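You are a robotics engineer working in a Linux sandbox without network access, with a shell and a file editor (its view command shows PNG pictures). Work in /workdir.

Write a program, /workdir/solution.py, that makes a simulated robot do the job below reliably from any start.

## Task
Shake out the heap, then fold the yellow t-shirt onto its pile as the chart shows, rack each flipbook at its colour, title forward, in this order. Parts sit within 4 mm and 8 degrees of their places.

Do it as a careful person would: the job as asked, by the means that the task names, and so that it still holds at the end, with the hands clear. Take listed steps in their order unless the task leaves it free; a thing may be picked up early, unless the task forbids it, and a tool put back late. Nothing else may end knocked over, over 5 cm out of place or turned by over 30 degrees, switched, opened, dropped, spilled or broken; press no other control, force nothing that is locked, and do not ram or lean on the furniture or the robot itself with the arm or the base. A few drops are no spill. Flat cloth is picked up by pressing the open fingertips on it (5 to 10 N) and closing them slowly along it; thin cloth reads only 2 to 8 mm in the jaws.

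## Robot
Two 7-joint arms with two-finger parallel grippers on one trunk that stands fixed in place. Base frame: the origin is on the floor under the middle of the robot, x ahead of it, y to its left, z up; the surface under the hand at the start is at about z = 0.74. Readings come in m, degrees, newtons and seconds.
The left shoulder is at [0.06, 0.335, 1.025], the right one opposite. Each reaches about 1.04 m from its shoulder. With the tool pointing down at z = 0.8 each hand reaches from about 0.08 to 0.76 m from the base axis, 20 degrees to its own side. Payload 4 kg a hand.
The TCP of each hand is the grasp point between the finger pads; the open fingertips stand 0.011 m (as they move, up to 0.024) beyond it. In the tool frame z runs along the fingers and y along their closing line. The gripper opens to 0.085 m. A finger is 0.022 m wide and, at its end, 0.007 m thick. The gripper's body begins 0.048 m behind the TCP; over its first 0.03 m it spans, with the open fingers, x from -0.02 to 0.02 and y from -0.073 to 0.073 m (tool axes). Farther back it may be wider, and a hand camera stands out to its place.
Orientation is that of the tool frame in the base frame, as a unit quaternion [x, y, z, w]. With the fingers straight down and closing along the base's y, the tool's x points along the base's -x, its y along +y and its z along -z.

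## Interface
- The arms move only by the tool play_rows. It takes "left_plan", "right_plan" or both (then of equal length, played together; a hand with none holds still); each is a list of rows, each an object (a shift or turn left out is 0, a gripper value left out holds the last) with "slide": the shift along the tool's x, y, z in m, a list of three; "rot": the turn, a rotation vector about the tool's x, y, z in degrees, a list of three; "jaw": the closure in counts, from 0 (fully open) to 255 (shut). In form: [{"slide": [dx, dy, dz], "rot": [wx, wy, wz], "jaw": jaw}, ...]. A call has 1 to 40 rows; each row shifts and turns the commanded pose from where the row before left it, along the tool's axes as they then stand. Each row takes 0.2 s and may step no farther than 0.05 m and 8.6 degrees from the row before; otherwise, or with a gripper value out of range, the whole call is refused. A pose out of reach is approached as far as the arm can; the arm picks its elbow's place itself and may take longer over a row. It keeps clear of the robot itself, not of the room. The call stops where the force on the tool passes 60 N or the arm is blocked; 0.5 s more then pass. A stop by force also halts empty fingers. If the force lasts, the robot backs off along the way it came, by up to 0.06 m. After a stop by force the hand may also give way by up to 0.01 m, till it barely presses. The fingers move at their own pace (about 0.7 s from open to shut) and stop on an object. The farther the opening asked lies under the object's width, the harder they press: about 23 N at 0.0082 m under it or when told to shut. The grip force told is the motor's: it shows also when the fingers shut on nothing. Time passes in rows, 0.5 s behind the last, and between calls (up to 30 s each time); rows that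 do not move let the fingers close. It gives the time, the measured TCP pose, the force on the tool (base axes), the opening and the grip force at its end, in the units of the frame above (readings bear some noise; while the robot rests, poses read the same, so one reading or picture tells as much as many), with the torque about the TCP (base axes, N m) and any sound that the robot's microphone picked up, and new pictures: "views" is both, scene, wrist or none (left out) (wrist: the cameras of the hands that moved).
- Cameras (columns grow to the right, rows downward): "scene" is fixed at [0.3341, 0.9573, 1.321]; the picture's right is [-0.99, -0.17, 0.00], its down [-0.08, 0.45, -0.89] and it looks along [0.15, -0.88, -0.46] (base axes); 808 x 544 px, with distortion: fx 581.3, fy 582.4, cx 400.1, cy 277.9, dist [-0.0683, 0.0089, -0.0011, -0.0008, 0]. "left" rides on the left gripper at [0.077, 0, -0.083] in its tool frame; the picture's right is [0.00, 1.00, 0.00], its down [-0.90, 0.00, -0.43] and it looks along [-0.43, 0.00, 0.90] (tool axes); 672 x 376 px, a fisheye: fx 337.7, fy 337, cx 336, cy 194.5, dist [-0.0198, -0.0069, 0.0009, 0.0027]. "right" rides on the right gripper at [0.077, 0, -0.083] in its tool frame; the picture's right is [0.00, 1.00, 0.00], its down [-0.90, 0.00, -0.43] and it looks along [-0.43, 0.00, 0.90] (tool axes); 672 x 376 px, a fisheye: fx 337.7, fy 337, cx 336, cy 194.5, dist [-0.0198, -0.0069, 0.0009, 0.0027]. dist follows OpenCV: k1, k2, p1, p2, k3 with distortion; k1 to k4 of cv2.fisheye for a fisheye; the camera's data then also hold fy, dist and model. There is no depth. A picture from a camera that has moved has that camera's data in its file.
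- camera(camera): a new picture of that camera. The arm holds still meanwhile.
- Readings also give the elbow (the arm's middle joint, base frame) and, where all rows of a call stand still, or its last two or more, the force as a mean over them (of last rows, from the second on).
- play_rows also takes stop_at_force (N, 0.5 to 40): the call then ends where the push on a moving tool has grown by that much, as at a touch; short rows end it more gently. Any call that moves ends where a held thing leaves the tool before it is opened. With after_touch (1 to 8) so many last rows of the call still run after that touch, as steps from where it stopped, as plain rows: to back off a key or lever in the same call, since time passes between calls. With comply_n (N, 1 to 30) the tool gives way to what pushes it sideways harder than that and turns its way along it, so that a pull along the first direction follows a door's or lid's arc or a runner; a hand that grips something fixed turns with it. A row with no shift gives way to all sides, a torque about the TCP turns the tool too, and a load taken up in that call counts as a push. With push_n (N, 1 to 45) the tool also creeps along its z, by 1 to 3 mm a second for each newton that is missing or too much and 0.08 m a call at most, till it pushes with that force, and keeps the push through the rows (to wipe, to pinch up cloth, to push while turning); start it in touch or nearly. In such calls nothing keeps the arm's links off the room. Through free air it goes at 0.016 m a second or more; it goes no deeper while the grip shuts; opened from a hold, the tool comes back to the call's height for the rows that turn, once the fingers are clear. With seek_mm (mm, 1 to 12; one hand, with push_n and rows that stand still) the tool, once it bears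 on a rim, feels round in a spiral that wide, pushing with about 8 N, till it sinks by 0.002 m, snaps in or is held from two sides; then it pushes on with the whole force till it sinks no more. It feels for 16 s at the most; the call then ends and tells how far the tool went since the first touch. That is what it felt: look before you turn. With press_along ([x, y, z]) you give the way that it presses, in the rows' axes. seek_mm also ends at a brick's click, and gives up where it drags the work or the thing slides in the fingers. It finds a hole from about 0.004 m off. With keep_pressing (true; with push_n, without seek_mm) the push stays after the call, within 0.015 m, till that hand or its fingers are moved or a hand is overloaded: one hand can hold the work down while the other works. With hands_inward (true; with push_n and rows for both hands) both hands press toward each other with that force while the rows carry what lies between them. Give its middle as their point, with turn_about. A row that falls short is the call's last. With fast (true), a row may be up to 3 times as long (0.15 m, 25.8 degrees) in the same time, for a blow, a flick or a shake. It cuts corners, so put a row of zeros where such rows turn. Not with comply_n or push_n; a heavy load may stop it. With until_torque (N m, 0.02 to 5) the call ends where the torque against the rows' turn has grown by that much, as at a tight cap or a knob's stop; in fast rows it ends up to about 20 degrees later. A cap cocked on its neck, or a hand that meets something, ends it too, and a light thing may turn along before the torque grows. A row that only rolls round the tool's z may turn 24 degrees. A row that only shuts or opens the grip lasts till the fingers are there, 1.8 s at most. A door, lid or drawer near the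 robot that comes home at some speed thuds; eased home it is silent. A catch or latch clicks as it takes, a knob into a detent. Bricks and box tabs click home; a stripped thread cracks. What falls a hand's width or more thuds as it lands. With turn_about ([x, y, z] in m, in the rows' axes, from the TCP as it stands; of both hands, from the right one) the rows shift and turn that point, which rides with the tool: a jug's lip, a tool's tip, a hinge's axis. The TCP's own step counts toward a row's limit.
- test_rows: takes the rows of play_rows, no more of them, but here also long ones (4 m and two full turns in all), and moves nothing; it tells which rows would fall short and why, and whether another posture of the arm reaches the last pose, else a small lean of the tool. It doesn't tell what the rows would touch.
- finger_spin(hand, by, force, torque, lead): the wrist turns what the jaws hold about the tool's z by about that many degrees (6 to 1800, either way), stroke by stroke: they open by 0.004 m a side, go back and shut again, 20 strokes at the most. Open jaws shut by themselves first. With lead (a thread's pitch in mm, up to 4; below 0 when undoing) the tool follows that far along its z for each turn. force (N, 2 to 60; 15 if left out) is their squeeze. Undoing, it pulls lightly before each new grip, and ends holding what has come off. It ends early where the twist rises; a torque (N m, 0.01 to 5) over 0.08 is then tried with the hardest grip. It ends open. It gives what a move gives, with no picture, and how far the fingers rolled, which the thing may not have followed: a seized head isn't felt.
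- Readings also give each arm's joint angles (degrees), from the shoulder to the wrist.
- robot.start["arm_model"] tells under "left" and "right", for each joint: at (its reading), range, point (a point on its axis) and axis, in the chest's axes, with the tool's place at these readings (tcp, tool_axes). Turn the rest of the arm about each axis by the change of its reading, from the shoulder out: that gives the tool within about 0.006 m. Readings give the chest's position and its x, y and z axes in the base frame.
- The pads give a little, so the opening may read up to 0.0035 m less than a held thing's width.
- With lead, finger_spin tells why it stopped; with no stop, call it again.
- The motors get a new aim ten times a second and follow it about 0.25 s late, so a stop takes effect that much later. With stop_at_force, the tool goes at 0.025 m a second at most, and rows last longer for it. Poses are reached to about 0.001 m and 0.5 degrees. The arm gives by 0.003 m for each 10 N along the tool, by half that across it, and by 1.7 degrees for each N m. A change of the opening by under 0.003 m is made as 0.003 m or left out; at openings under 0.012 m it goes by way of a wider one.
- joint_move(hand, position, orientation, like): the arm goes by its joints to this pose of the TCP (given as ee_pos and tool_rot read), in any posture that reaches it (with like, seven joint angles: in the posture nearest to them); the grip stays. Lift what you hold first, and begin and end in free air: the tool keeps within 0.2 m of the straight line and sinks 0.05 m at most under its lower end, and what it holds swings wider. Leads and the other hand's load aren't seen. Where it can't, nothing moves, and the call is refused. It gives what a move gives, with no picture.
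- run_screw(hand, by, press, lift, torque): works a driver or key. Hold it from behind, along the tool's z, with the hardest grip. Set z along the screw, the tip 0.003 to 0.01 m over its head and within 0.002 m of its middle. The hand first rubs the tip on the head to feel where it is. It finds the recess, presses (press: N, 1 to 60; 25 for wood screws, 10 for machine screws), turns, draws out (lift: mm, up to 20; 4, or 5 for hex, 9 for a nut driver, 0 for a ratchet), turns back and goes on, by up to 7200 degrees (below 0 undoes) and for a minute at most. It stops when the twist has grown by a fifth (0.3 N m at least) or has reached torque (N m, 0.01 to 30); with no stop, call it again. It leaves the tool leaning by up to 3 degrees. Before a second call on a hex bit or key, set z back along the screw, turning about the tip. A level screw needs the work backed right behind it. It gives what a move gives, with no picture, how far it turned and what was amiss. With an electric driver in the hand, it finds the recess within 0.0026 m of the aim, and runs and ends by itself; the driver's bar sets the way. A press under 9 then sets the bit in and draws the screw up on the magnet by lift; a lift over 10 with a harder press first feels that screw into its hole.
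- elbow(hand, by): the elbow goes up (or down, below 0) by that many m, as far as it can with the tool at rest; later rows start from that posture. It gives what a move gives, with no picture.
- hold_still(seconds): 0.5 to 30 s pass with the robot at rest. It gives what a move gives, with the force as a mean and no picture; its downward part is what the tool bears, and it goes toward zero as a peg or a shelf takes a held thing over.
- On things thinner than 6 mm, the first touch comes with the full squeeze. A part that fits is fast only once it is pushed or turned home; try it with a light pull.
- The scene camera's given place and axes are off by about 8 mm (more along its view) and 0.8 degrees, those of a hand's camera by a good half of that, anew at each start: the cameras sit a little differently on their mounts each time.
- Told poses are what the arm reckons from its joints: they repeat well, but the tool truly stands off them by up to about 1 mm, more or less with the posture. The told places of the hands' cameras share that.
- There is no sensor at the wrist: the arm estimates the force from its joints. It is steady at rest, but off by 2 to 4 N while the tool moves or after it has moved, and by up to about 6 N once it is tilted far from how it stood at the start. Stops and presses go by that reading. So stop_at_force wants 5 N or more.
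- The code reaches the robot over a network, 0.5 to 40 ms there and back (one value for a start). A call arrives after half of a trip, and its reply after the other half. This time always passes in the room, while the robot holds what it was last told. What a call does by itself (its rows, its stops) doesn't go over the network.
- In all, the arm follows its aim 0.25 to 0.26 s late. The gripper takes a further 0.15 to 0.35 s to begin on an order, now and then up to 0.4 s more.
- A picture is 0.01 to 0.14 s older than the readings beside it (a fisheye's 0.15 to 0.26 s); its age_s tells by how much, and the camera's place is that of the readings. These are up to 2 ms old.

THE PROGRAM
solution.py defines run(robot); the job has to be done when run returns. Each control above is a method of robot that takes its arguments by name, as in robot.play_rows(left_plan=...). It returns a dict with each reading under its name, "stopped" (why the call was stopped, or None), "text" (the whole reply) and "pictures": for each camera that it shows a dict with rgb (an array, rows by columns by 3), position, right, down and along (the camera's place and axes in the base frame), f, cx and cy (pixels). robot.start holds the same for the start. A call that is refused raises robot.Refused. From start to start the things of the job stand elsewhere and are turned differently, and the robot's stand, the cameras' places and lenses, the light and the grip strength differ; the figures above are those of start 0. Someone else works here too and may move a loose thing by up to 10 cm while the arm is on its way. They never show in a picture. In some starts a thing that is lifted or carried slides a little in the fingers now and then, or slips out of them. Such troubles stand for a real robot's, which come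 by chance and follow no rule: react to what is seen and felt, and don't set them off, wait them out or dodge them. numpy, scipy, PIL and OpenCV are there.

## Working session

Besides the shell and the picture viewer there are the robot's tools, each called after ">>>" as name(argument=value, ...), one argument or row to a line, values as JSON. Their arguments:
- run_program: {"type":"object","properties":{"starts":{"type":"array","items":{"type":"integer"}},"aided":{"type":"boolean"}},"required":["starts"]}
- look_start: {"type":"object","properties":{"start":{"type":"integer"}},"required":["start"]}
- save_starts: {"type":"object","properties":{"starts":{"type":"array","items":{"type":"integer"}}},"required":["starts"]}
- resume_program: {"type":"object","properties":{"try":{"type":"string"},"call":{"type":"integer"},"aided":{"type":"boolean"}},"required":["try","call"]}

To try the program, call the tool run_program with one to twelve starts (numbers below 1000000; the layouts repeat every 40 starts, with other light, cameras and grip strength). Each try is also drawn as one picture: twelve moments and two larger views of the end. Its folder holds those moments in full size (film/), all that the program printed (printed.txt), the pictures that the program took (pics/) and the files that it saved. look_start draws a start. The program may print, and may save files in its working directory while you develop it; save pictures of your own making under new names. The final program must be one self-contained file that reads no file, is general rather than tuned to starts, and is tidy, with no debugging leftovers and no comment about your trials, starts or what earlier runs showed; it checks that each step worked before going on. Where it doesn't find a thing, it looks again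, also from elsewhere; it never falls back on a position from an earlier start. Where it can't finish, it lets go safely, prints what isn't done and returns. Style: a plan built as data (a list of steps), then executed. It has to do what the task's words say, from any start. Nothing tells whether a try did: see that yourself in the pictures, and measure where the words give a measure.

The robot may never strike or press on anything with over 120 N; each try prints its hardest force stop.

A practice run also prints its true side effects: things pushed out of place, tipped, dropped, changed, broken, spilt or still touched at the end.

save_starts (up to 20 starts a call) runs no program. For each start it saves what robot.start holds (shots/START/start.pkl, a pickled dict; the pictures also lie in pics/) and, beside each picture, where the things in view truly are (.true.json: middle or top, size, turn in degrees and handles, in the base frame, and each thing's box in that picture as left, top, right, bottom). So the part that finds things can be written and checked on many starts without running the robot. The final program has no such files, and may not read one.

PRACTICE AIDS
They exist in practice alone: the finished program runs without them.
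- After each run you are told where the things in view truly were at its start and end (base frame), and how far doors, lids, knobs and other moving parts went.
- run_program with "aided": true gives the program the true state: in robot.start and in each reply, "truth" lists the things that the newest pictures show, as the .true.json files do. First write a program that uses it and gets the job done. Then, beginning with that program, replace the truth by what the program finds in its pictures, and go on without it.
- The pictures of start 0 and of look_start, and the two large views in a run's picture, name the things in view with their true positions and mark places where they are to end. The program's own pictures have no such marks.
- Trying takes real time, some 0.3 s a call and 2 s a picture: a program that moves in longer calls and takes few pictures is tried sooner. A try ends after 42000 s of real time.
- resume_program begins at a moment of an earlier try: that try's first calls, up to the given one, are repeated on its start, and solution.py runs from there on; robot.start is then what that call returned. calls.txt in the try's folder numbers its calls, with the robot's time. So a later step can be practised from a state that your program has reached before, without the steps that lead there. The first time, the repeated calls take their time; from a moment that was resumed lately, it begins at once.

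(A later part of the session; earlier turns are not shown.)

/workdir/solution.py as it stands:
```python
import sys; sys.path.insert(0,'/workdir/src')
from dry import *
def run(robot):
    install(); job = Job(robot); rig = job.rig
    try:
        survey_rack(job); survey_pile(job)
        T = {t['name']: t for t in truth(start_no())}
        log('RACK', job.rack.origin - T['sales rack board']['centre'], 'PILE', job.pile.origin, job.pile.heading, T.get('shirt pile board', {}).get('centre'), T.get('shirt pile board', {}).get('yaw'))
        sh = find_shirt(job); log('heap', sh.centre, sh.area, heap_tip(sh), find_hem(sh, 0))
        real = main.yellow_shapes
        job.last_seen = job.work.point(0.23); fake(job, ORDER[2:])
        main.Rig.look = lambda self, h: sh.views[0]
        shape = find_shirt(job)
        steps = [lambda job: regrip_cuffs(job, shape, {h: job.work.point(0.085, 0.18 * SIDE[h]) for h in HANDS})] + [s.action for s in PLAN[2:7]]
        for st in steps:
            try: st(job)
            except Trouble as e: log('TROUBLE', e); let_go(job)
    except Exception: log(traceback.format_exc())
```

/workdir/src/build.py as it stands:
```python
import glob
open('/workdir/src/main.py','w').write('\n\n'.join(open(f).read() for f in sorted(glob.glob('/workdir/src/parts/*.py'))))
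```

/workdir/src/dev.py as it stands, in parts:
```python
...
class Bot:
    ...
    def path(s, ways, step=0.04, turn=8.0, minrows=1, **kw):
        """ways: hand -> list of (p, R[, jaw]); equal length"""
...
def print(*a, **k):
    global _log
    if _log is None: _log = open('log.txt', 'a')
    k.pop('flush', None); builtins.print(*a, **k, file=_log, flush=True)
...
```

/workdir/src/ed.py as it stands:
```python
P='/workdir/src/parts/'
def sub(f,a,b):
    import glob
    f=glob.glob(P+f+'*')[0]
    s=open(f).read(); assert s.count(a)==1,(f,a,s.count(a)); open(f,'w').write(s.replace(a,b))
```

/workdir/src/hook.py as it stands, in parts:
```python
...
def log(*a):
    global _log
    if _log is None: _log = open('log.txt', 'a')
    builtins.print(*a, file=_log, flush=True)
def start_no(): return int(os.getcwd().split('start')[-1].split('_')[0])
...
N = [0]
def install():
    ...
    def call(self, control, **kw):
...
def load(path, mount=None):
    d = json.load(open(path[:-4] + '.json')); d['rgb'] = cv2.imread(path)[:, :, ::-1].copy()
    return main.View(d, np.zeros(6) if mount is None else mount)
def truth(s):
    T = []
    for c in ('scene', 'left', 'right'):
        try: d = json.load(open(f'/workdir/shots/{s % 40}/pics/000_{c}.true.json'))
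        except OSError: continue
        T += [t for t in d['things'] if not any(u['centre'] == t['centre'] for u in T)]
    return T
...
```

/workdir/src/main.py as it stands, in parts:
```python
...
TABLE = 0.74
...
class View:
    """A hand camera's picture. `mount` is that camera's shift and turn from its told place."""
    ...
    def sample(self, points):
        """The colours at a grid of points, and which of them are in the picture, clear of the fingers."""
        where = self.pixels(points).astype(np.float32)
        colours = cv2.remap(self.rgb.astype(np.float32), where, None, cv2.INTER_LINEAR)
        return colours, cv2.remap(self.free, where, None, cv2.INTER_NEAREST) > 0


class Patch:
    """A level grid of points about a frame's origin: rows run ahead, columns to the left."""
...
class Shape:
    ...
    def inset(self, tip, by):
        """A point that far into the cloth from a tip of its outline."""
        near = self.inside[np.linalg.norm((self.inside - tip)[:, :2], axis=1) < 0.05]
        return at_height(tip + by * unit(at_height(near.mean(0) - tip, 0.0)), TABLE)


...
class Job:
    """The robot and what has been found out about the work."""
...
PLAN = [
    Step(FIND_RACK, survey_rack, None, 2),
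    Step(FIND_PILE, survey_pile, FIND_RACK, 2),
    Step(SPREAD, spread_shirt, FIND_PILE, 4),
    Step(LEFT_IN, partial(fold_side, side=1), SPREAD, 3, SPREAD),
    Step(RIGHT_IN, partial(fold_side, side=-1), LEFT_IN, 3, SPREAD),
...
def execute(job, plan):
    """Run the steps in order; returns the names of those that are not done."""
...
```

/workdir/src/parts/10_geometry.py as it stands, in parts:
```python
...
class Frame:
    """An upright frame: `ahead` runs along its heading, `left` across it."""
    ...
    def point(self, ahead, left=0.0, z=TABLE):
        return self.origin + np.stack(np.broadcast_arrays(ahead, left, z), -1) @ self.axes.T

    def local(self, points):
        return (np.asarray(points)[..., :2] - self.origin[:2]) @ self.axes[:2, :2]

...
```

```bash
cd /workdir; for s in 2 37 28 31 7 33; do echo "== $s"; grep -E -B3 "TROUBLE|Traceback|REFUSED" runs/022_start$s/log.txt | cut -c1-260; grep -E "^(RACK|heap|pile|left mount|right mount)" runs/022_start$s/log.txt | cut -c1-200; done
```

```text
== 2
left mount [-0.0001 -0.0007  0.0009  0.0032  0.0005 -0.0033]
right mount [-0.0019  0.0018 -0.0094  0.0063  0.0004 -0.0003]
pile [ 0.3594 -0.539   0.    ] 0.0 0.219 0.18099999999999994
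RACK [ 0.0761  0.0008 -0.75  ] PILE [ 0.3594 -0.539   0.    ] 0.0 [0.365, -0.534, 0.744] -92.0
heap [ 0.701  -0.4606  0.744 ] 0.028575999999999997 [ 0.6371 -0.3846  0.74  ] None
== 37
left mount [ 0.003   0.0021 -0.0037  0.0057  0.0022 -0.0082]
right mount [-0.0022  0.0002  0.0047  0.0004  0.0028  0.0002]
pile [0.3685 0.0068 0.    ] -0.5 0.21900000000000008 0.182
RACK [ 0.0759  0.0009 -0.75  ] PILE [0.3685 0.0068 0.    ] -0.5 [0.376, 0.01, 0.744] -92.0
heap [0.7283 0.0746 0.744 ] 0.028856 [0.649  0.1363 0.74  ] None
== 28
left mount [-0.0003  0.0032  0.0018 -0.0014 -0.0034 -0.0004]
right mount [-0.007   0.0006 -0.0034 -0.0061 -0.0011  0.0023]
pile [ 0.5505 -0.2961  0.    ] -2.0 0.21900000000000014 0.18200000000000005
RACK [ 0.0758 -0.001  -0.75  ] PILE [ 0.5505 -0.2961  0.    ] -2.0 [0.556, -0.292, 0.744] -94.0
heap [ 0.8509 -0.2699  0.744 ] 0.030004 [ 0.8106 -0.1764  0.74  ] None
== 31
       l [0.635  0.2029 0.9407] F [-1.5, -1.9, 0.3] op 0.0853 0.1 q [26, 43, 2, 67, 25, 73, -60]
14 hold_still  settle<calibrate_over<survey_rack<run t 34.5 real 2  
15 camera left look<calibrate_over<survey_rack<run t 34.5 real 1  
   REFUSED joint_move travel<calibrate_over<survey_rack<run joint_move was refused: it found no way there; nothing moved
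left mount [ 0.0003 -0.0009  0.009  -0.009  -0.0074  0.0051]
right mount [ 0.0029  0.0005  0.0004  0.0074 -0.0067 -0.0026]
pile [ 0.5828 -0.4974  0.    ] -1.0 0.22100000000000009 0.1830000000000001
RACK [ 0.0771 -0.0003 -0.75  ] PILE [ 0.5828 -0.4974  0.    ] -1.0 None None
heap [ 0.9417 -0.4112  0.744 ] 0.028068 [ 0.888  -0.3238  0.74  ] None
== 7
       l [0.4782 0.2123 0.9402] F [-1.7, 0.1, -0.3] op 0.0851 0.0 q [34, 26, 2, 99, 27, 62, -74]
14 hold_still  settle<calibrate_over<survey_rack<run t 36.1 real 2  
15 camera left look<calibrate_over<survey_rack<run t 36.1 real 2  
   REFUSED joint_move travel<calibrate_over<survey_rack<run joint_move was refused: it found no way there; nothing moved
left mount [ 0.002   0.001  -0.0025 -0.0024  0.0076  0.0022]
right mount [-0.0009 -0.0031  0.0004 -0.0021  0.0003  0.0013]
pile [ 0.4178 -0.4287  0.    ] 5.0 0.22000000000000008 0.18200000000000005
RACK [ 0.0752 -0.0014 -0.75  ] PILE [ 0.4178 -0.4287  0.    ] 5.0 [0.423, -0.424, 0.744] -87.0
heap [ 0.7271 -0.4262  0.744 ] 0.028908 [ 0.6868 -0.3344  0.74  ] None
== 33
left mount [ 0.0041  0.0017 -0.006   0.0051  0.001  -0.0059]
right mount [ 0.0035 -0.0017 -0.0011  0.0058 -0.0007 -0.0027]
pile [ 0.4399 -0.5215  0.    ] 3.0 0.22000000000000008 0.18200000000000005
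RACK [ 0.0745 -0.0001 -0.75  ] PILE [ 0.4399 -0.5215  0.    ] 3.0 [0.446, -0.517, 0.744] -88.0
heap [ 0.7513 -0.5021  0.744 ] 0.028887999999999997 [ 0.7051 -0.4125  0.74  ] None
```

```bash
cd /workdir; python3 - <<'E'
import re,numpy as np
for s in (2,37,28,31,7,33):
    L=open(f'runs/022_start{s}/log.txt').read().split('\n'); print('==',s); head=''; real=0
    for l in L:
        if re.match(r'\d+ ',l): head=l; real+=int(re.search(r'real (\d+)',l).group(1))
        m=re.match(r'\s+([lr]) \[(.*?)\] F \[(.*?)\] op (\S+) (\S+) q \[(.*)\]',l)
        if m:
            F=np.array(eval(m.group(3))); q=np.array(eval(m.group(6)))
            if np.linalg.norm(F)>9 or abs(q[6])>168 or abs(q[5])>113 or abs(q[2])>60 or q[3]>143 or q[3]<15: print(head[:70],'|',l.strip())
    print('real',real)
E
sed -n '/regrip_cuffs/,$p' runs/022_start7/log.txt | grep -E "^[0-9]" | awk '{print $1,$2,$3,$4,$5,$6}' | cut -c1-75 | head -60
```

```text
== 2
63 play_rows  press_and_pinch<pinch<regrip_cuffs<<lambda><run t 133.2  | r [ 0.3272 -0.3335  0.764 ] F [-3.2, 1.9, 9.5] op 0.0 26.2 q [0, 32, 0, 139, 1, 11, 20]
real 847
== 37
63 play_rows  press_and_pinch<pinch<regrip_cuffs<<lambda><run t 145.7  | r [0.3218 0.1789 0.7657] F [1.4, -2.1, 8.7] op 0.0 33.1 q [65, 47, 0, 93, 6, 28, -21]
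128 play_rows  follow<carry<fold_hem<run t 275.8 real 11   | l [0.2958 0.4385 0.7947] F [0.7, 2.5, 0.7] op 0.0 32.4 q [-69, 39, -28, 127, -8, 35, 170]
129 play_rows  jaws<release<fold_hem<run t 277.1 real 4   | l [0.2958 0.4384 0.7947] F [0.6, 2.6, 0.6] op 0.0229 0.1 q [-69, 39, -28, 127, -8, 35, 170]
real 824
== 28
62 play_rows  follow<press_and_pinch<pinch<regrip_cuffs<<lambda> t 126 | r [ 0.4723 -0.1588  0.7725] F [0.5, -2.5, 12.0] op 0.0358 2.2 q [17, 37, -4, 118, -9, 13, 33]
108 play_rows  follow<pinch<fold_over<fold_side<run t 218.6 real 6   | r [ 0.5297 -0.1614  0.7725] F [-2.4, -5.8, 18.0] op 0.0285 4.3 q [21, 44, 0, 98, 2, 36, -21]
real 813
== 31
16 play_rows  follow<move<travel<calibrate_over<survey_rack t 38.3 rea | l [0.6175 0.1503 0.957 ] F [-0.7, -2.4, 0.9] op 0.0853 0.0 q [60, 66, 66, 54, -11, 88, -81]
real 827
== 7
134 play_rows  follow<release<fold_hem<run t 280.5 real 5   | r [ 0.3306 -0.1695  0.9334] F [-0.7, -1.2, -0.9] op 0.0851 0.2 q [-52, 19, -67, 130, -16, 36, 122]
real 813
== 33
63 play_rows  press_and_pinch<pinch<regrip_cuffs<<lambda><run t 130.8  | r [ 0.3695 -0.3594  0.765 ] F [-1.6, -4.3, 9.3] op 0.0 15.9 q [-11, 32, -4, 138, -10, 4, 34]
134 play_rows  follow<release<fold_hem<run t 288.5 real 6   | r [ 0.3279 -0.2632  0.9334] F [0.5, -2.3, -0.4] op 0.0853 0.1 q [-69, 19, -64, 128, -15, 46, 138]
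real 847
56 joint_move travel<pinch<regrip_cuffs<<lambda><run t 118.4 real
57 joint_move travel<pinch<regrip_cuffs<<lambda><run t 122.2 real
58 play_rows follow<press_and_pinch<pinch<regrip_cuffs<<lambda> t 123.5 rea
59 play_rows press_and_pinch<pinch<regrip_cuffs<<lambda><run t 125.0 real
60 play_rows follow<move<press_and_pinch<pinch<regrip_cuffs t 125.9 real
61 play_rows jaws<press_and_pinch<pinch<regrip_cuffs<<lambda> t 126.6 real
62 play_rows follow<press_and_pinch<pinch<regrip_cuffs<<lambda> t 128.4 rea
63 play_rows press_and_pinch<pinch<regrip_cuffs<<lambda><run t 130.3 real
64 play_rows follow<move<press_and_pinch<pinch<regrip_cuffs t 131.1 real
65 play_rows jaws<press_and_pinch<pinch<regrip_cuffs<<lambda> t 131.8 real
66 play_rows follow<carry<hang_and_lay<regrip_cuffs<<lambda> t 134.8 real
67 play_rows follow<dash<carry<shake<hang_and_lay t 138.1 real
68 play_rows follow<carry<hang_and_lay<regrip_cuffs<<lambda> t 141.6 real
69 play_rows jaws<release<hang_and_lay<regrip_cuffs<<lambda> t 142.9 real
70 play_rows follow<release<hang_and_lay<regrip_cuffs<<lambda> t 145.2 real
71 joint_move travel<park<observe<find_shirt<spread_shirt t 147.8 real
72 joint_move travel<look_down<observe<find_shirt<spread_shirt t 151.3 real
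73 hold_still settle<look_down<observe<find_shirt<spread_shirt t 152.3 real
74 joint_move travel<look_down<observe<find_shirt<spread_shirt t 154.4 real
75 hold_still settle<look_down<observe<find_shirt<spread_shirt t 155.5 real
76 joint_move travel<pinch<lay_by_hem<spread_shirt<run t 157.8 real
77 joint_move travel<pinch<lay_by_hem<spread_shirt<run t 160.2 real
78 play_rows follow<pinch<lay_by_hem<spread_shirt<run t 161.7 real
79 play_rows jaws<pinch<lay_by_hem<spread_shirt<run t 163.1 real
80 play_rows follow<carry<lay_by_hem<spread_shirt<run t 166.0 real
81 play_rows follow<dash<carry<shake<lay_by_hem t 167.5 real
82 play_rows follow<carry<lay_by_hem<spread_shirt<run t 171.8 real
83 play_rows jaws<release<lay_by_hem<spread_shirt<run t 173.1 real
84 play_rows follow<release<lay_by_hem<spread_shirt<run t 175.4 real
85 joint_move travel<park<observe<find_shirt<spread_shirt t 177.9 real
86 joint_move travel<look_down<observe<find_shirt<spread_shirt t 180.9 real
87 hold_still settle<look_down<observe<find_shirt<spread_shirt t 181.9 real
88 joint_move travel<look_down<observe<find_shirt<spread_shirt t 184.0 real
89 hold_still settle<look_down<observe<find_shirt<spread_shirt t 185.0 real
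90 joint_move travel<park<fold_over<fold_side<run t 188.6 real
91 joint_move travel<pinch<fold_over<fold_side<run t 190.9 real
92 play_rows follow<pinch<fold_over<fold_side<run t 192.4 real
93 play_rows jaws<pinch<fold_over<fold_side<run t 193.7 real
94 play_rows follow<carry<fold_over<fold_side<run t 195.4 real
95 play_rows jaws<release<fold_over<fold_side<run t 196.6 real
96 play_rows follow<release<fold_over<fold_side<run t 198.7 real
97 joint_move travel<park<observe<look_at_shirt<fold_side t 201.9 real
98 joint_move travel<look_down<observe<look_at_shirt<fold_side t 206.2 real
99 hold_still settle<look_down<observe<look_at_shirt<fold_side t 207.2 real
100 joint_move travel<park<fold_over<fold_side<run t 211.6 real
101 joint_move travel<pinch<fold_over<fold_side<run t 214.3 real
102 play_rows follow<pinch<fold_over<fold_side<run t 215.9 real
103 play_rows jaws<pinch<fold_over<fold_side<run t 217.2 real
104 play_rows follow<carry<fold_over<fold_side<run t 219.0 real
105 play_rows jaws<release<fold_over<fold_side<run t 220.1 real
106 play_rows follow<release<fold_over<fold_side<run t 222.4 real
107 joint_move travel<park<observe<look_at_shirt<fold_side t 225.7 real
108 joint_move travel<look_down<observe<look_at_shirt<fold_side t 230.0 rea
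109 hold_still settle<look_down<observe<look_at_shirt<fold_side t 231.0 rea
110 joint_move travel<pinch<fold_over<fold_side<run t 233.9 real
111 play_rows follow<pinch<fold_over<fold_side<run t 235.4 real
112 play_rows jaws<pinch<fold_over<fold_side<run t 236.6 real
113 play_rows follow<carry<fold_over<fold_side<run t 239.0 real
114 play_rows jaws<release<fold_over<fold_side<run t 240.2 real
115 play_rows follow<release<fold_over<fold_side<run t 242.3 real
```

View /workdir/runs/022_start31/film.png

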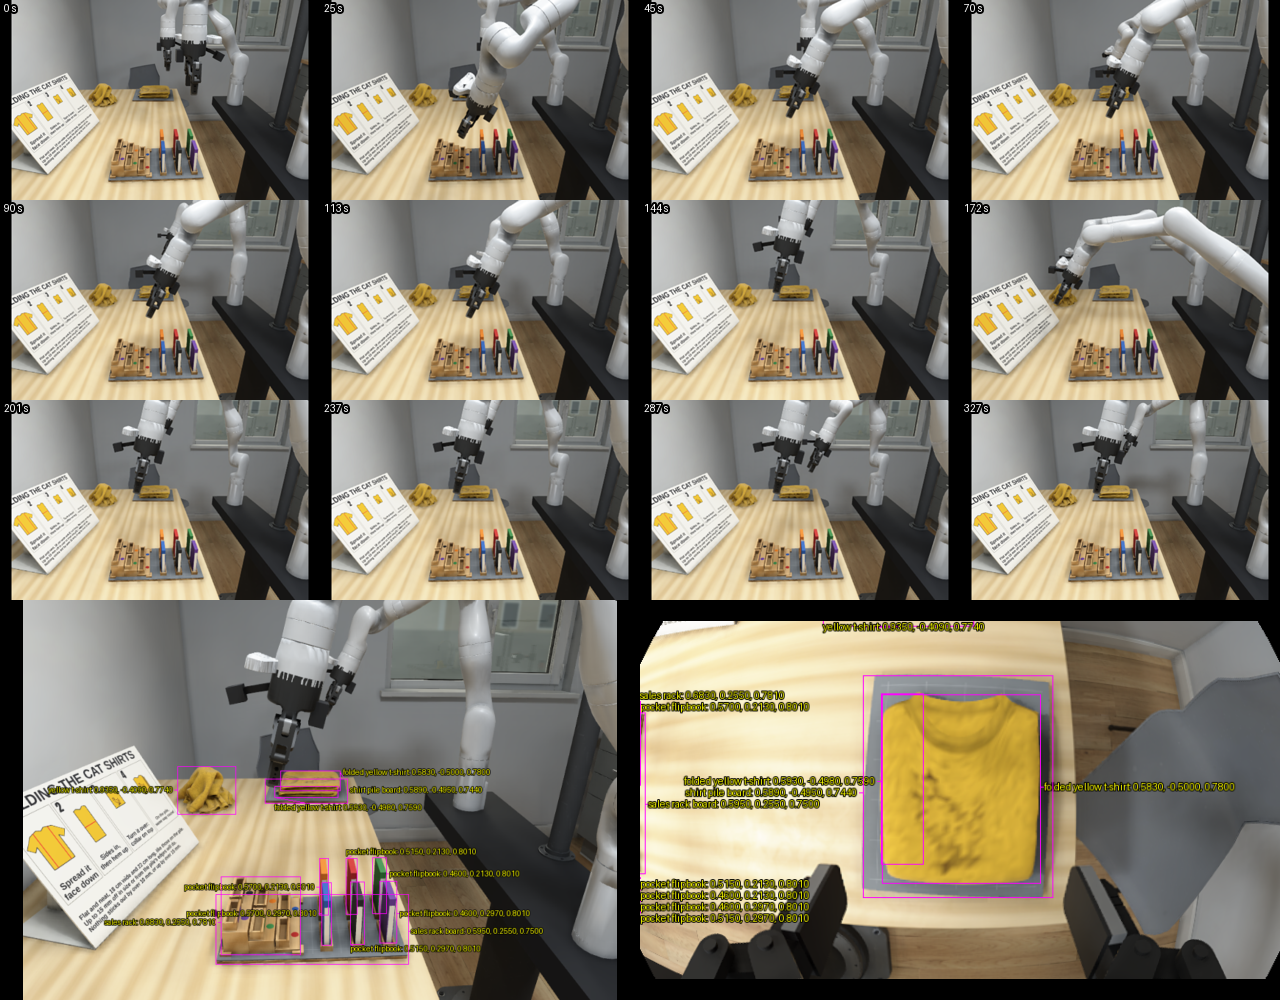

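```bash
cd /workdir; python3 - <<'E'
import sys; sys.path.insert(0,'/workdir/src')
from hook import *
for s in (28,7,37):
  for t in truth(s):
    if 'board' in t['name'] or 'shirt' in t['name']: print({k:v for k,v in t.items() if k!='box'})
E
grep -n -A1 -E "^(58|62|108) " runs/022_start28/log.txt
```

```text
{'name': 'yellow t-shirt', 'centre': [0.846, -0.267, 0.774], 'corners': [[0.752, -0.221, 0.742], [0.896, -0.385, 0.745], [0.946, -0.311, 0.753], [0.88, -0.163, 0.749]], 'top_z': 0.86, 'own_corners': [[0.913, -0.283, 0.742], [0.859, -0.27, 0.741], [0.84, -0.17, 0.741], [0.885, -0.361, 0.745]], 'lies_open': 0.21, 'neck': [0.758, -0.241, 0.742]}
{'name': 'sales rack board', 'centre': [0.545, 0.355, 0.75], 'size': [0.18, 0.33, 0.021], 'yaw': -90.0, 'tilt': 0, 'foot_top_z': [0.74, 0.761]}
{'name': 'folded yellow t-shirt', 'centre': [0.551, -0.296, 0.78], 'size': [0.189, 0.229, 0.021], 'yaw': -92.0, 'tilt': 0, 'foot_top_z': [0.77, 0.791]}
{'name': 'folded yellow t-shirt', 'centre': [0.561, -0.296, 0.759], 'size': [0.189, 0.229, 0.021], 'yaw': -95.0, 'tilt': 0, 'foot_top_z': [0.747, 0.771]}
{'name': 'shirt pile board', 'centre': [0.556, -0.292, 0.744], 'size': [0.23, 0.28, 0.009], 'yaw': -94.0, 'tilt': 0, 'foot_top_z': [0.74, 0.749]}
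{'name': 'yellow t-shirt', 'centre': [0.723, -0.424, 0.774], 'corners': [[0.629, -0.378, 0.742], [0.775, -0.541, 0.746], [0.824, -0.466, 0.753], [0.756, -0.32, 0.749]], 'top_z': 0.86, 'own_corners': [[0.79, -0.439, 0.742], [0.736, -0.426, 0.741], [0.716, -0.326, 0.741], [0.763, -0.517, 0.745]], 'lies_open': 0.21, 'neck': [0.635, -0.399, 0.742]}
{'name': 'sales rack board', 'centre': [0.445, 0.255, 0.75], 'size': [0.18, 0.33, 0.021], 'yaw': -90.0, 'tilt': 0, 'foot_top_z': [0.74, 0.761]}
{'name': 'folded yellow t-shirt', 'centre': [0.418, -0.429, 0.78], 'size': [0.189, 0.229, 0.021], 'yaw': -85.0, 'tilt': 0, 'foot_top_z': [0.77, 0.791]}
{'name': 'folded yellow t-shirt', 'centre': [0.43, -0.422, 0.759], 'size': [0.189, 0.229, 0.021], 'yaw': -88.0, 'tilt': 0, 'foot_top_z': [0.747, 0.771]}
{'name': 'shirt pile board', 'centre': [0.423, -0.424, 0.744], 'size': [0.23, 0.28, 0.009], 'yaw': -87.0, 'tilt': 0, 'foot_top_z': [0.74, 0.749]}
{'name': 'yellow t-shirt', 'centre': [0.724, 0.074, 0.774], 'corners': [[0.619, 0.069, 0.742], [0.825, -0.004, 0.745], [0.832, 0.085, 0.753], [0.673, 0.174, 0.749]], 'top_z': 0.86, 'own_corners': [[0.79, 0.093, 0.742], [0.736, 0.078, 0.741], [0.671, 0.157, 0.741], [0.803, 0.012, 0.745]], 'lies_open': 0.21, 'neck': [0.634, 0.054, 0.742]}
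{'name': 'folded yellow t-shirt', 'centre': [0.37, 0.005, 0.78], 'size': [0.189, 0.229, 0.021], 'yaw': -91.0, 'tilt': 0, 'foot_top_z': [0.77, 0.791]}
{'name': 'folded yellow t-shirt', 'centre': [0.38, 0.007, 0.759], 'size': [0.189, 0.229, 0.021], 'yaw': -93.0, 'tilt': 0, 'foot_top_z': [0.747, 0.771]}
{'name': 'sales rack board', 'centre': [0.395, 0.705, 0.75], 'size': [0.18, 0.33, 0.021], 'yaw': -90.0, 'tilt': 0, 'foot_top_z': [0.74, 0.761]}
{'name': 'shirt pile board', 'centre': [0.376, 0.01, 0.744], 'size': [0.23, 0.28, 0.009], 'yaw': -92.0, 'tilt': 0, 'foot_top_z': [0.74, 0.749]}
85:58 play_rows  follow<press_and_pinch<pinch<regrip_cuffs<<lambda> t 121.3 real 3  
86-       l [0.7604 0.1025 0.768 ] F [2.1, -0.6, 1.3] op 0.0349 0.1 q [18, 66, 0, 48, 0, 54, 0]
--
93:62 play_rows  follow<press_and_pinch<pinch<regrip_cuffs<<lambda> t 126.5 real 6  
94-       r [ 0.4723 -0.1588  0.7725] F [0.5, -2.5, 12.0] op 0.0358 2.2 q [17, 37, -4, 118, -9, 13, 33]
--
197:108 play_rows  follow<pinch<fold_over<fold_side<run t 218.6 real 6  
198-       r [ 0.5297 -0.1614  0.7725] F [-2.4, -5.8, 18.0] op 0.0285 4.3 q [21, 44, 0, 98, 2, 36, -21]
```

```bash
cd /workdir; python3 - <<'E'
import sys; sys.path.insert(0,'/workdir/src')
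from ed import sub
sub('00','PILE_TOP = TABLE + 0.051\n','PILE_TOP = TABLE + 0.051\nBESIDE_PILE = 0.148     # from the pile\'s middle to where open fingers clear its board\n')
sub('66','job.pile.local(spot)[1] - 0.115 - 0.023','job.pile.local(spot)[1] - BESIDE_PILE')
sub('64','''def regrip_cuffs(job, shape, ends):''','''def off_board(job, point):
    """The point, moved to the left as far as the fingers need to clear the pile's board."""
    ahead, left = job.pile.local(point)
    return job.pile.point(ahead, max(left, BESIDE_PILE + 0.004)) if abs(ahead) < 0.17 and left > 0.09 else point


def regrip_cuffs(job, shape, ends):''')
sub('64','''OTHER[hand]: shape.inset(kept, 0.006)}
''','''OTHER[hand]: shape.inset(kept, 0.006)}
    points["right"] = off_board(job, points["right"])
''')
E
python3 src/build.py
cat >> src/hook.py <<'E'
class TimeUp(Exception): pass
def watch(limit_min, scene=('pinch', 'carry', 'release')):
    """scene pictures after cloth moves, overlays of every shape, and a wall-clock limit"""
    t0 = time.time(); K = [0]
    def wrap_(name):
        f = getattr(main, name)
        def g(job, *a, **k):
            if name == 'pinch' and time.time() - t0 > 60 * limit_min: raise TimeUp()
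            try: return f(job, *a, **k)
            finally:
                who = sys._getframe(1).f_code.co_name
                if who != 'shake':
                    rgb = job.rig.call('camera', camera='scene')['pictures']['scene']['rgb']
                    cv2.imwrite('s%03d_%s_%s.jpg' % (N[0], who, name), rgb[:, :, ::-1])
        setattr(main, name, g)
    for n in scene: wrap_(n)
    ys = main.yellow_shapes
    def shapes(views, patch):
        out = ys(views, patch)
        im = views[-1].sample(patch.points)[0].copy()
        for sh in out:
            l = patch.frame.local(sh.outline)
            im[np.round((l[:, 0] - patch.ahead[0]) / patch.pitch).astype(int), np.round((l[:, 1] - patch.left[0]) / patch.pitch).astype(int)] = (0, 0, 255)
        im = np.clip(im, 0, 255).astype(np.uint8)[::-1, ::-1, ::-1].copy()
        cv2.putText(im, '%d@%d' % (start_no(), N[0]), (3, 14), 0, 0.5, (0, 0, 255), 1)
        cv2.imwrite('o%03d.png' % N[0], im)
        pickle.dump(([dict(v.__dict__) for v in views], (patch.frame.origin, patch.frame.heading, patch.ahead[-1], patch.left[-1], patch.z, patch.pitch)), open('v%03d.pkl' % N[0], 'wb'))
        return out
    main.yellow_shapes = shapes
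def save_job(job):
    pickle.dump(dict({k: v for k, v in job.__dict__.items() if k != 'rig'}, mounts=job.rig.mounts), open('job%03d.pkl' % N[0], 'wb'))
def load_job(job, path):
    d = pickle.load(open(path, 'rb')); job.rig.mounts.update(d.pop('mounts')); job.__dict__.update(d)
def stepped(plan):
    def w(st):
        def f(job):
            log('STEP', st.name, N[0]); save_job(job); st.action(job)
        return st._replace(action=f)
    return [w(s) for s in plan]
def reshape(path):
    vs, (o, h, a, l, z, p) = pickle.load(open(path, 'rb')); views = []
    for d in vs: v = main.View.__new__(main.View); v.__dict__.update(d); views.append(v)
    return views, main.Patch(main.Frame(o, h), a, l, z, p)
E
cat > solution.py <<'E'
import sys; sys.path.insert(0,'/workdir/src')
from hook import *
def run(robot):
    install(); watch(100); job = Job(robot)
    try: log('UNDONE', execute(job, stepped(PLAN[:7])))
    except Exception: log(traceback.format_exc())
E
```

```text
(no output)
```

>>> run_program(
  starts=[7,39,6,1,2,28,31,13],
  aided=true,
)

```text
start 7: the program ran to its end; ended at 358 s after 190 calls; force stops 0; side effects: none; picture: runs/023_start7/film.png
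truly, at the start (base frame, m): yellow t-shirt middle [0.723, -0.424, 0.774], its own corners (two of the hem, then the upper outer ends) [[0.79, -0.439, 0.742], [0.736, -0.426, 0.741], [0.716, -0.326, 0.741], [0.763, -0.517, 0.745]], the middle of its top edge [0.635, -0.399, 0.742], 21% lying open; pocket flipbook middle [0.365, 0.213, 0.801], turned -90.0 degrees; pocket flipbook middle [0.42, 0.297, 0.801], turned -90.0 degrees; pocket flipbook middle [0.31, 0.213, 0.801], turned -90.0 degrees; pocket flipbook middle [0.42, 0.213, 0.801], turned -90.0 degrees; pocket flipbook middle [0.31, 0.297, 0.801], turned -90.0 degrees; pocket flipbook middle [0.365, 0.297, 0.801], turned -90.0 degrees; sales rack middle [0.533, 0.255, 0.781], turned -90.0 degrees; sales rack board middle [0.445, 0.255, 0.75], turned -90.0 degrees; folded yellow t-shirt middle [0.418, -0.429, 0.78], turned -85.0 degrees; folded yellow t-shirt middle [0.43, -0.422, 0.759], turned -88.0 degrees; shirt pile board middle [0.423, -0.424, 0.744], turned -87.0 degrees
truly, at the end (base frame, m): yellow t-shirt middle [0.409, -0.434, 0.803], its own corners (two of the hem, then the upper outer ends) [[0.461, -0.348, 0.802], [0.483, -0.516, 0.795], [0.437, -0.48, 0.81], [0.453, -0.389, 0.793]], the middle of its top edge [0.536, -0.432, 0.79], 33% lying open; pocket flipbook middle [0.365, 0.213, 0.801], turned -90.0 degrees; pocket flipbook middle [0.42, 0.297, 0.801], turned -90.0 degrees; pocket flipbook middle [0.31, 0.213, 0.801], turned -90.0 degrees; pocket flipbook middle [0.42, 0.213, 0.801], turned -90.0 degrees; pocket flipbook middle [0.31, 0.297, 0.801], turned -90.0 degrees; pocket flipbook middle [0.365, 0.297, 0.801], turned -90.0 degrees; folded yellow t-shirt middle [0.418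, -0.429, 0.78], turned -85.0 degrees; folded yellow t-shirt middle [0.43, -0.422, 0.759], turned -88.0 degrees; shirt pile board middle [0.423, -0.424, 0.744], turned -87.0 degrees; sales rack middle [0.533, 0.255, 0.781], turned -90.0 degrees; sales rack board middle [0.445, 0.255, 0.75], turned -90.0 degrees

start 39: the program ran to its end; ended at 75 s after 38 calls; force stops 0; side effects: none; picture: runs/023_start39/film.png
truly, at the start (base frame, m): yellow t-shirt middle [0.721, -0.231, 0.774], its own corners (two of the hem, then the upper outer ends) [[0.791, -0.231, 0.742], [0.735, -0.231, 0.741], [0.693, -0.137, 0.741], [0.781, -0.313, 0.745]], the middle of its top edge [0.63, -0.226, 0.742], 21% lying open; pocket flipbook middle [0.315, 0.363, 0.801], turned -90.0 degrees; pocket flipbook middle [0.37, 0.447, 0.801], turned -90.0 degrees; pocket flipbook middle [0.26, 0.363, 0.801], turned -90.0 degrees; pocket flipbook middle [0.37, 0.363, 0.801], turned -90.0 degrees; pocket flipbook middle [0.26, 0.447, 0.801], turned -90.0 degrees; pocket flipbook middle [0.315, 0.447, 0.801], turned -90.0 degrees; sales rack middle [0.483, 0.405, 0.781], turned -90.0 degrees; sales rack board middle [0.395, 0.405, 0.75], turned -90.0 degrees; folded yellow t-shirt middle [0.365, -0.252, 0.78], turned -83.0 degrees; folded yellow t-shirt middle [0.377, -0.243, 0.759], turned -86.0 degrees; shirt pile board middle [0.37, -0.247, 0.744], turned -85.0 degrees
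truly, at the end (base frame, m): yellow t-shirt middle [0.721, -0.231, 0.774], its own corners (two of the hem, then the upper outer ends) [[0.791, -0.231, 0.742], [0.735, -0.231, 0.741], [0.693, -0.137, 0.741], [0.781, -0.313, 0.745]], the middle of its top edge [0.63, -0.226, 0.742], 21% lying open; pocket flipbook middle [0.315, 0.363, 0.801], turned -90.0 degrees; pocket flipbook middle [0.37, 0.447, 0.801], turned -90.0 degrees; pocket flipbook middle [0.26, 0.363, 0.801], turned -90.0 degrees; pocket flipbook middle [0.37, 0.363, 0.801], turned -90.0 degrees; pocket flipbook middle [0.26, 0.447, 0.801], turned -90.0 degrees; pocket flipbook middle [0.315, 0.447, 0.801], turned -90.0 degrees; sales rack middle [0.483, 0.405, 0.781], turned -90.0 degrees; sales rack board middle [0.395, 0.405, 0.75], turned -90.0 degrees; folded yellow t-shirt middle [0.365, -0.252, 0.78], turned -83.0 degrees; folded yellow t-shirt middle [0.377, -0.243, 0.759], turned -86.0 degrees; shirt pile board middle [0.37, -0.247, 0.744], turned -85.0 degrees

start 6: the program ran to its end; ended at 353 s after 189 calls; force stops 0; side effects: none; picture: runs/023_start6/film.png
truly, at the start (base frame, m): yellow t-shirt middle [0.756, -0.337, 0.774], its own corners (two of the hem, then the upper outer ends) [[0.825, -0.34, 0.742], [0.77, -0.337, 0.741], [0.733, -0.242, 0.741], [0.812, -0.421, 0.745]], the middle of its top edge [0.665, -0.327, 0.742], 21% lying open; pocket flipbook middle [0.365, 0.313, 0.801], turned -90.0 degrees; pocket flipbook middle [0.42, 0.397, 0.801], turned -90.0 degrees; pocket flipbook middle [0.31, 0.313, 0.801], turned -90.0 degrees; pocket flipbook middle [0.42, 0.313, 0.801], turned -90.0 degrees; pocket flipbook middle [0.31,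 0.397, 0.801], turned -90.0 degrees; pocket flipbook middle [0.365, 0.397, 0.801], turned -90.0 degrees; sales rack middle [0.533, 0.355, 0.781], turned -90.0 degrees; sales rack board middle [0.445, 0.355, 0.75], turned -90.0 degrees; folded yellow t-shirt middle [0.438, -0.358, 0.78], turned -81.0 degrees; folded yellow t-shirt middle [0.449, -0.347, 0.759], turned -84.0 degrees; shirt pile board middle [0.442, -0.353, 0.744], turned -82.0 degrees
truly, at the end (base frame, m): yellow t-shirt middle [0.408, -0.358, 0.808], its own corners (two of the hem, then the upper outer ends) [[0.46, -0.288, 0.795], [0.476, -0.407, 0.792], [0.443, -0.397, 0.808], [0.413, -0.278, 0.808]], the middle of its top edge [0.53, -0.334, 0.792], 29% lying open; pocket flipbook middle [0.365, 0.313, 0.801], turned -90.0 degrees; pocket flipbook middle [0.42, 0.397, 0.801], turned -90.0 degrees; pocket flipbook middle [0.31, 0.313, 0.801], turned -90.0 degrees; pocket flipbook middle [0.42, 0.313, 0.801], turned -90.0 degrees; pocket flipbook middle [0.31, 0.397, 0.801], turned -90.0 degrees; pocket flipbook middle [0.365, 0.397, 0.801], turned -90.0 degrees; folded yellow t-shirt middle [0.438, -0.358, 0.78], turned -81.0 degrees; folded yellow t-shirt middle [0.449, -0.347, 0.759], turned -84.0 degrees; shirt pile board middle [0.442, -0.353, 0.744], turned -82.0 degrees; sales rack middle [0.533, 0.355, 0.781], turned -90.0 degrees; sales rack board middle [0.445, 0.355, 0.75], turned -90.0 degrees

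start 1: the program ran to its end; ended at 353 s after 193 calls; force stops 0; side effects: none; picture: runs/023_start1/film.png
truly, at the start (base frame, m): yellow t-shirt middle [0.913, -0.327, 0.774], its own corners (two of the hem, then the upper outer ends) [[0.98, -0.343, 0.742], [0.926, -0.33, 0.741], [0.908, -0.229, 0.741], [0.952, -0.421, 0.745]], the middle of its top edge [0.825, -0.301, 0.742], 21% lying open; pocket flipbook middle [0.515, 0.313, 0.801], turned -90.0 degrees; pocket flipbook middle [0.57, 0.397, 0.801], turned -90.0 degrees; pocket flipbook middle [0.46, 0.313, 0.801], turned -90.0 degrees; pocket flipbook middle [0.57, 0.313, 0.801], turned -90.0 degrees; pocket flipbook middle [0.46, 0.397, 0.801], turned -90.0 degrees; pocket flipbook middle [0.515, 0.397, 0.801], turned -90.0 degrees; sales rack board middle [0.595, 0.355, 0.75], turned -90.0 degrees; sales rack middle [0.683, 0.355, 0.781], turned -90.0 degrees; folded yellow t-shirt middle [0.569, -0.35, 0.78], turned -96.0 degrees; folded yellow t-shirt middle [0.579, -0.353, 0.759], turned -99.0 degrees; shirt pile board middle [0.575, -0.346, 0.744], turned -98.0 degrees
truly, at the end (base frame, m): yellow t-shirt middle [0.55, -0.339, 0.806], its own corners (two of the hem, then the upper outer ends) [[0.619, -0.295, 0.808], [0.599, -0.448, 0.804], [0.593, -0.371, 0.804], [0.576, -0.325, 0.805]], the middle of its top edge [0.673, -0.338, 0.793], 29% lying open; pocket flipbook middle [0.515, 0.313, 0.801], turned -90.0 degrees; pocket flipbook middle [0.57, 0.397, 0.801], turned -90.0 degrees; pocket flipbook middle [0.46, 0.313, 0.801], turned -90.0 degrees; pocket flipbook middle [0.57, 0.313, 0.801], turned -90.0 degrees; pocket flipbook middle [0.46, 0.397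, 0.801], turned -90.0 degrees; pocket flipbook middle [0.515, 0.397, 0.801], turned -90.0 degrees; folded yellow t-shirt middle [0.569, -0.35, 0.78], turned -96.0 degrees; folded yellow t-shirt middle [0.579, -0.353, 0.759], turned -99.0 degrees; shirt pile board middle [0.575, -0.346, 0.744], turned -98.0 degrees; sales rack middle [0.683, 0.355, 0.781], turned -90.0 degrees; sales rack board middle [0.595, 0.355, 0.75], turned -90.0 degrees

start 2: the program ran to its end; ended at 362 s after 189 calls; force stops 0; side effects: none; picture: runs/023_start2/film.png
truly, at the start (base frame, m): yellow t-shirt middle [0.696, -0.458, 0.774], its own corners (two of the hem, then the upper outer ends) [[0.765, -0.451, 0.742], [0.709, -0.456, 0.741], [0.659, -0.367, 0.741], [0.763, -0.533, 0.745]], the middle of its top edge [0.605, -0.461, 0.742], 21% lying open; pocket flipbook middle [0.315, 0.163, 0.801], turned -90.0 degrees; pocket flipbook middle [0.37, 0.247, 0.801], turned -90.0 degrees; pocket flipbook middle [0.26, 0.163, 0.801], turned -90.0 degrees; pocket flipbook middle [0.37, 0.163, 0.801], turned -90.0 degrees; pocket flipbook middle [0.26, 0.247, 0.801], turned -90.0 degrees; pocket flipbook middle [0.315, 0.247, 0.801], turned -90.0 degrees; sales rack middle [0.483, 0.205, 0.781], turned -90.0 degrees; sales rack board middle [0.395, 0.205, 0.75], turned -90.0 degrees; folded yellow t-shirt middle [0.36, -0.539, 0.78], turned -90.0 degrees; folded yellow t-shirt middle [0.37, -0.536, 0.759], turned -93.0 degrees; shirt pile board middle [0.365, -0.534, 0.744], turned -92.0 degrees
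truly, at the end (base frame, m): yellow t-shirt middle [0.339, -0.531, 0.805], its own corners (two of the hem, then the upper outer ends) [[0.397, -0.432, 0.77], [0.382, -0.594, 0.803], [0.393, -0.566, 0.792], [0.382, -0.503, 0.792]], the middle of its top edge [0.465, -0.517, 0.793], 31% lying open; pocket flipbook middle [0.315, 0.163, 0.801], turned -90.0 degrees; pocket flipbook middle [0.37, 0.247, 0.801], turned -90.0 degrees; pocket flipbook middle [0.26, 0.163, 0.801], turned -90.0 degrees; pocket flipbook middle [0.37, 0.163, 0.801], turned -90.0 degrees; pocket flipbook middle [0.26, 0.247, 0.801], turned -90.0 degrees; pocket flipbook middle [0.315, 0.247, 0.801], turned -90.0 degrees; folded yellow t-shirt middle [0.36, -0.539, 0.78], turned -90.0 degrees; folded yellow t-shirt middle [0.37, -0.536, 0.759], turned -93.0 degrees; shirt pile board middle [0.365, -0.534, 0.744], turned -92.0 degrees; sales rack middle [0.483, 0.205, 0.781], turned -90.0 degrees; sales rack board middle [0.395, 0.205, 0.75], turned -90.0 degrees

start 28: the program ran to its end; ended at 344 s after 189 calls; force stops 0; side effects: none; picture: runs/023_start28/film.png
truly, at the start (base frame, m): yellow t-shirt middle [0.846, -0.267, 0.774], its own corners (two of the hem, then the upper outer ends) [[0.913, -0.283, 0.742], [0.859, -0.27, 0.741], [0.84, -0.17, 0.741], [0.885, -0.361, 0.745]], the middle of its top edge [0.758, -0.241, 0.742], 21% lying open; pocket flipbook middle [0.465, 0.313, 0.801], turned -90.0 degrees; pocket flipbook middle [0.52, 0.397, 0.801], turned -90.0 degrees; pocket flipbook middle [0.41, 0.313, 0.801], turned -90.0 degrees; pocket flipbook middle [0.52, 0.313, 0.801], turned -90.0 degrees; pocket flipbook middle [0.41,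 0.397, 0.801], turned -90.0 degrees; pocket flipbook middle [0.465, 0.397, 0.801], turned -90.0 degrees; sales rack board middle [0.545, 0.355, 0.75], turned -90.0 degrees; folded yellow t-shirt middle [0.551, -0.296, 0.78], turned -92.0 degrees; sales rack middle [0.633, 0.355, 0.781], turned -90.0 degrees; folded yellow t-shirt middle [0.561, -0.296, 0.759], turned -95.0 degrees; shirt pile board middle [0.556, -0.292, 0.744], turned -94.0 degrees
truly, at the end (base frame, m): yellow t-shirt middle [0.532, -0.292, 0.806], its own corners (two of the hem, then the upper outer ends) [[0.601, -0.226, 0.792], [0.575, -0.374, 0.8], [0.574, -0.337, 0.81], [0.543, -0.258, 0.818]], the middle of its top edge [0.65, -0.303, 0.796], 29% lying open; pocket flipbook middle [0.465, 0.313, 0.801], turned -90.0 degrees; pocket flipbook middle [0.52, 0.397, 0.801], turned -90.0 degrees; pocket flipbook middle [0.41, 0.313, 0.801], turned -90.0 degrees; pocket flipbook middle [0.52, 0.313, 0.801], turned -90.0 degrees; pocket flipbook middle [0.41, 0.397, 0.801], turned -90.0 degrees; pocket flipbook middle [0.465, 0.397, 0.801], turned -90.0 degrees; folded yellow t-shirt middle [0.549, -0.296, 0.78], turned -92.0 degrees; folded yellow t-shirt middle [0.559, -0.295, 0.759], turned -95.0 degrees; shirt pile board middle [0.556, -0.292, 0.744], turned -94.0 degrees; sales rack middle [0.633, 0.355, 0.781], turned -90.0 degrees; sales rack board middle [0.545, 0.355, 0.75], turned -90.0 degrees

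start 31: the program ran to its end; ended at 337 s after 190 calls; force stops 0; side effects: none; picture: runs/023_start31/film.png
truly, at the start (base frame, m): yellow t-shirt middle [0.935, -0.409, 0.774], its own corners (two of the hem, then the upper outer ends) [[1.003, -0.419, 0.742], [0.948, -0.41, 0.741], [0.922, -0.312, 0.741], [0.981, -0.499, 0.745]], the middle of its top edge [0.846, -0.39, 0.742], 21% lying open; pocket flipbook middle [0.515, 0.213, 0.801], turned -90.0 degrees; pocket flipbook middle [0.57, 0.297, 0.801], turned -90.0 degrees; pocket flipbook middle [0.46, 0.213, 0.801], turned -90.0 degrees; pocket flipbook middle [0.57, 0.213, 0.801], turned -90.0 degrees; pocket flipbook middle [0.46, 0.297, 0.801], turned -90.0 degrees; pocket flipbook middle [0.515, 0.297, 0.801], turned -90.0 degrees; sales rack board middle [0.595, 0.255, 0.75], turned -90.0 degrees; sales rack middle [0.683, 0.255, 0.781], turned -90.0 degrees; folded yellow t-shirt middle [0.583, -0.5, 0.78], turned -92.0 degrees; folded yellow t-shirt middle [0.593, -0.498, 0.759], turned -94.0 degrees
truly, at the end (base frame, m): yellow t-shirt middle [0.563, -0.494, 0.804], its own corners (two of the hem, then the upper outer ends) [[0.636, -0.427, 0.801], [0.633, -0.557, 0.803], [0.593, -0.53, 0.802], [0.598, -0.468, 0.805]], the middle of its top edge [0.683, -0.477, 0.792], 31% lying open; pocket flipbook middle [0.515, 0.213, 0.801], turned -90.0 degrees; pocket flipbook middle [0.57, 0.297, 0.801], turned -90.0 degrees; pocket flipbook middle [0.46, 0.213, 0.801], turned -90.0 degrees; pocket flipbook middle [0.57, 0.213, 0.801], turned -90.0 degrees; pocket flipbook middle [0.46, 0.297, 0.801], turned -90.0 degrees; pocket flipbook middle [0.515, 0.297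, 0.801], turned -90.0 degrees; folded yellow t-shirt middle [0.583, -0.5, 0.78], turned -92.0 degrees; folded yellow t-shirt middle [0.593, -0.498, 0.759], turned -94.0 degrees; shirt pile board middle [0.589, -0.495, 0.744], turned -93.0 degrees; sales rack middle [0.683, 0.255, 0.781], turned -90.0 degrees; sales rack board middle [0.595, 0.255, 0.75], turned -90.0 degrees

start 13: the program ran to its end; ended at 349 s after 189 calls; force stops 0; side effects: none; picture: runs/023_start13/film.png
truly, at the start (base frame, m): yellow t-shirt middle [0.819, -0.384, 0.774], its own corners (two of the hem, then the upper outer ends) [[0.883, -0.408, 0.742], [0.831, -0.388, 0.741], [0.826, -0.286, 0.741], [0.845, -0.481, 0.745]], the middle of its top edge [0.735, -0.346, 0.742], 21% lying open; pocket flipbook middle [0.415, 0.263, 0.801], turned -90.0 degrees; pocket flipbook middle [0.47, 0.347, 0.801], turned -90.0 degrees; pocket flipbook middle [0.36, 0.263, 0.801], turned -90.0 degrees; pocket flipbook middle [0.47, 0.263, 0.801], turned -90.0 degrees; pocket flipbook middle [0.36, 0.347, 0.801], turned -90.0 degrees; pocket flipbook middle [0.415, 0.347, 0.801], turned -90.0 degrees; sales rack middle [0.583, 0.305, 0.781], turned -90.0 degrees; sales rack board middle [0.495, 0.305, 0.75], turned -90.0 degrees
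truly, at the end (base frame, m): yellow t-shirt middle [0.488, -0.442, 0.804], its own corners (two of the hem, then the upper outer ends) [[0.563, -0.352, 0.786], [0.535, -0.563, 0.791], [0.522, -0.491, 0.797], [0.535, -0.405, 0.802]], the middle of its top edge [0.618, -0.437, 0.792], 33% lying open; pocket flipbook middle [0.415, 0.263, 0.801], turned -90.0 degrees; pocket flipbook middle [0.47, 0.347, 0.801], turned -90.0 degrees; pocket flipbook middle [0.36, 0.263, 0.801], turned -90.0 degrees; pocket flipbook middle [0.47, 0.263, 0.801], turned -90.0 degrees; pocket flipbook middle [0.36, 0.347, 0.801], turned -90.0 degrees; pocket flipbook middle [0.415, 0.347, 0.801], turned -90.0 degrees; folded yellow t-shirt middle [0.507, -0.447, 0.78], turned -92.0 degrees; folded yellow t-shirt middle [0.517, -0.446, 0.759], turned -94.0 degrees; shirt pile board middle [0.513, -0.442, 0.744], turned -93.0 degrees; sales rack middle [0.583, 0.305, 0.781], turned -90.0 degrees; sales rack board middle [0.495, 0.305, 0.75], turned -90.0 degrees
```

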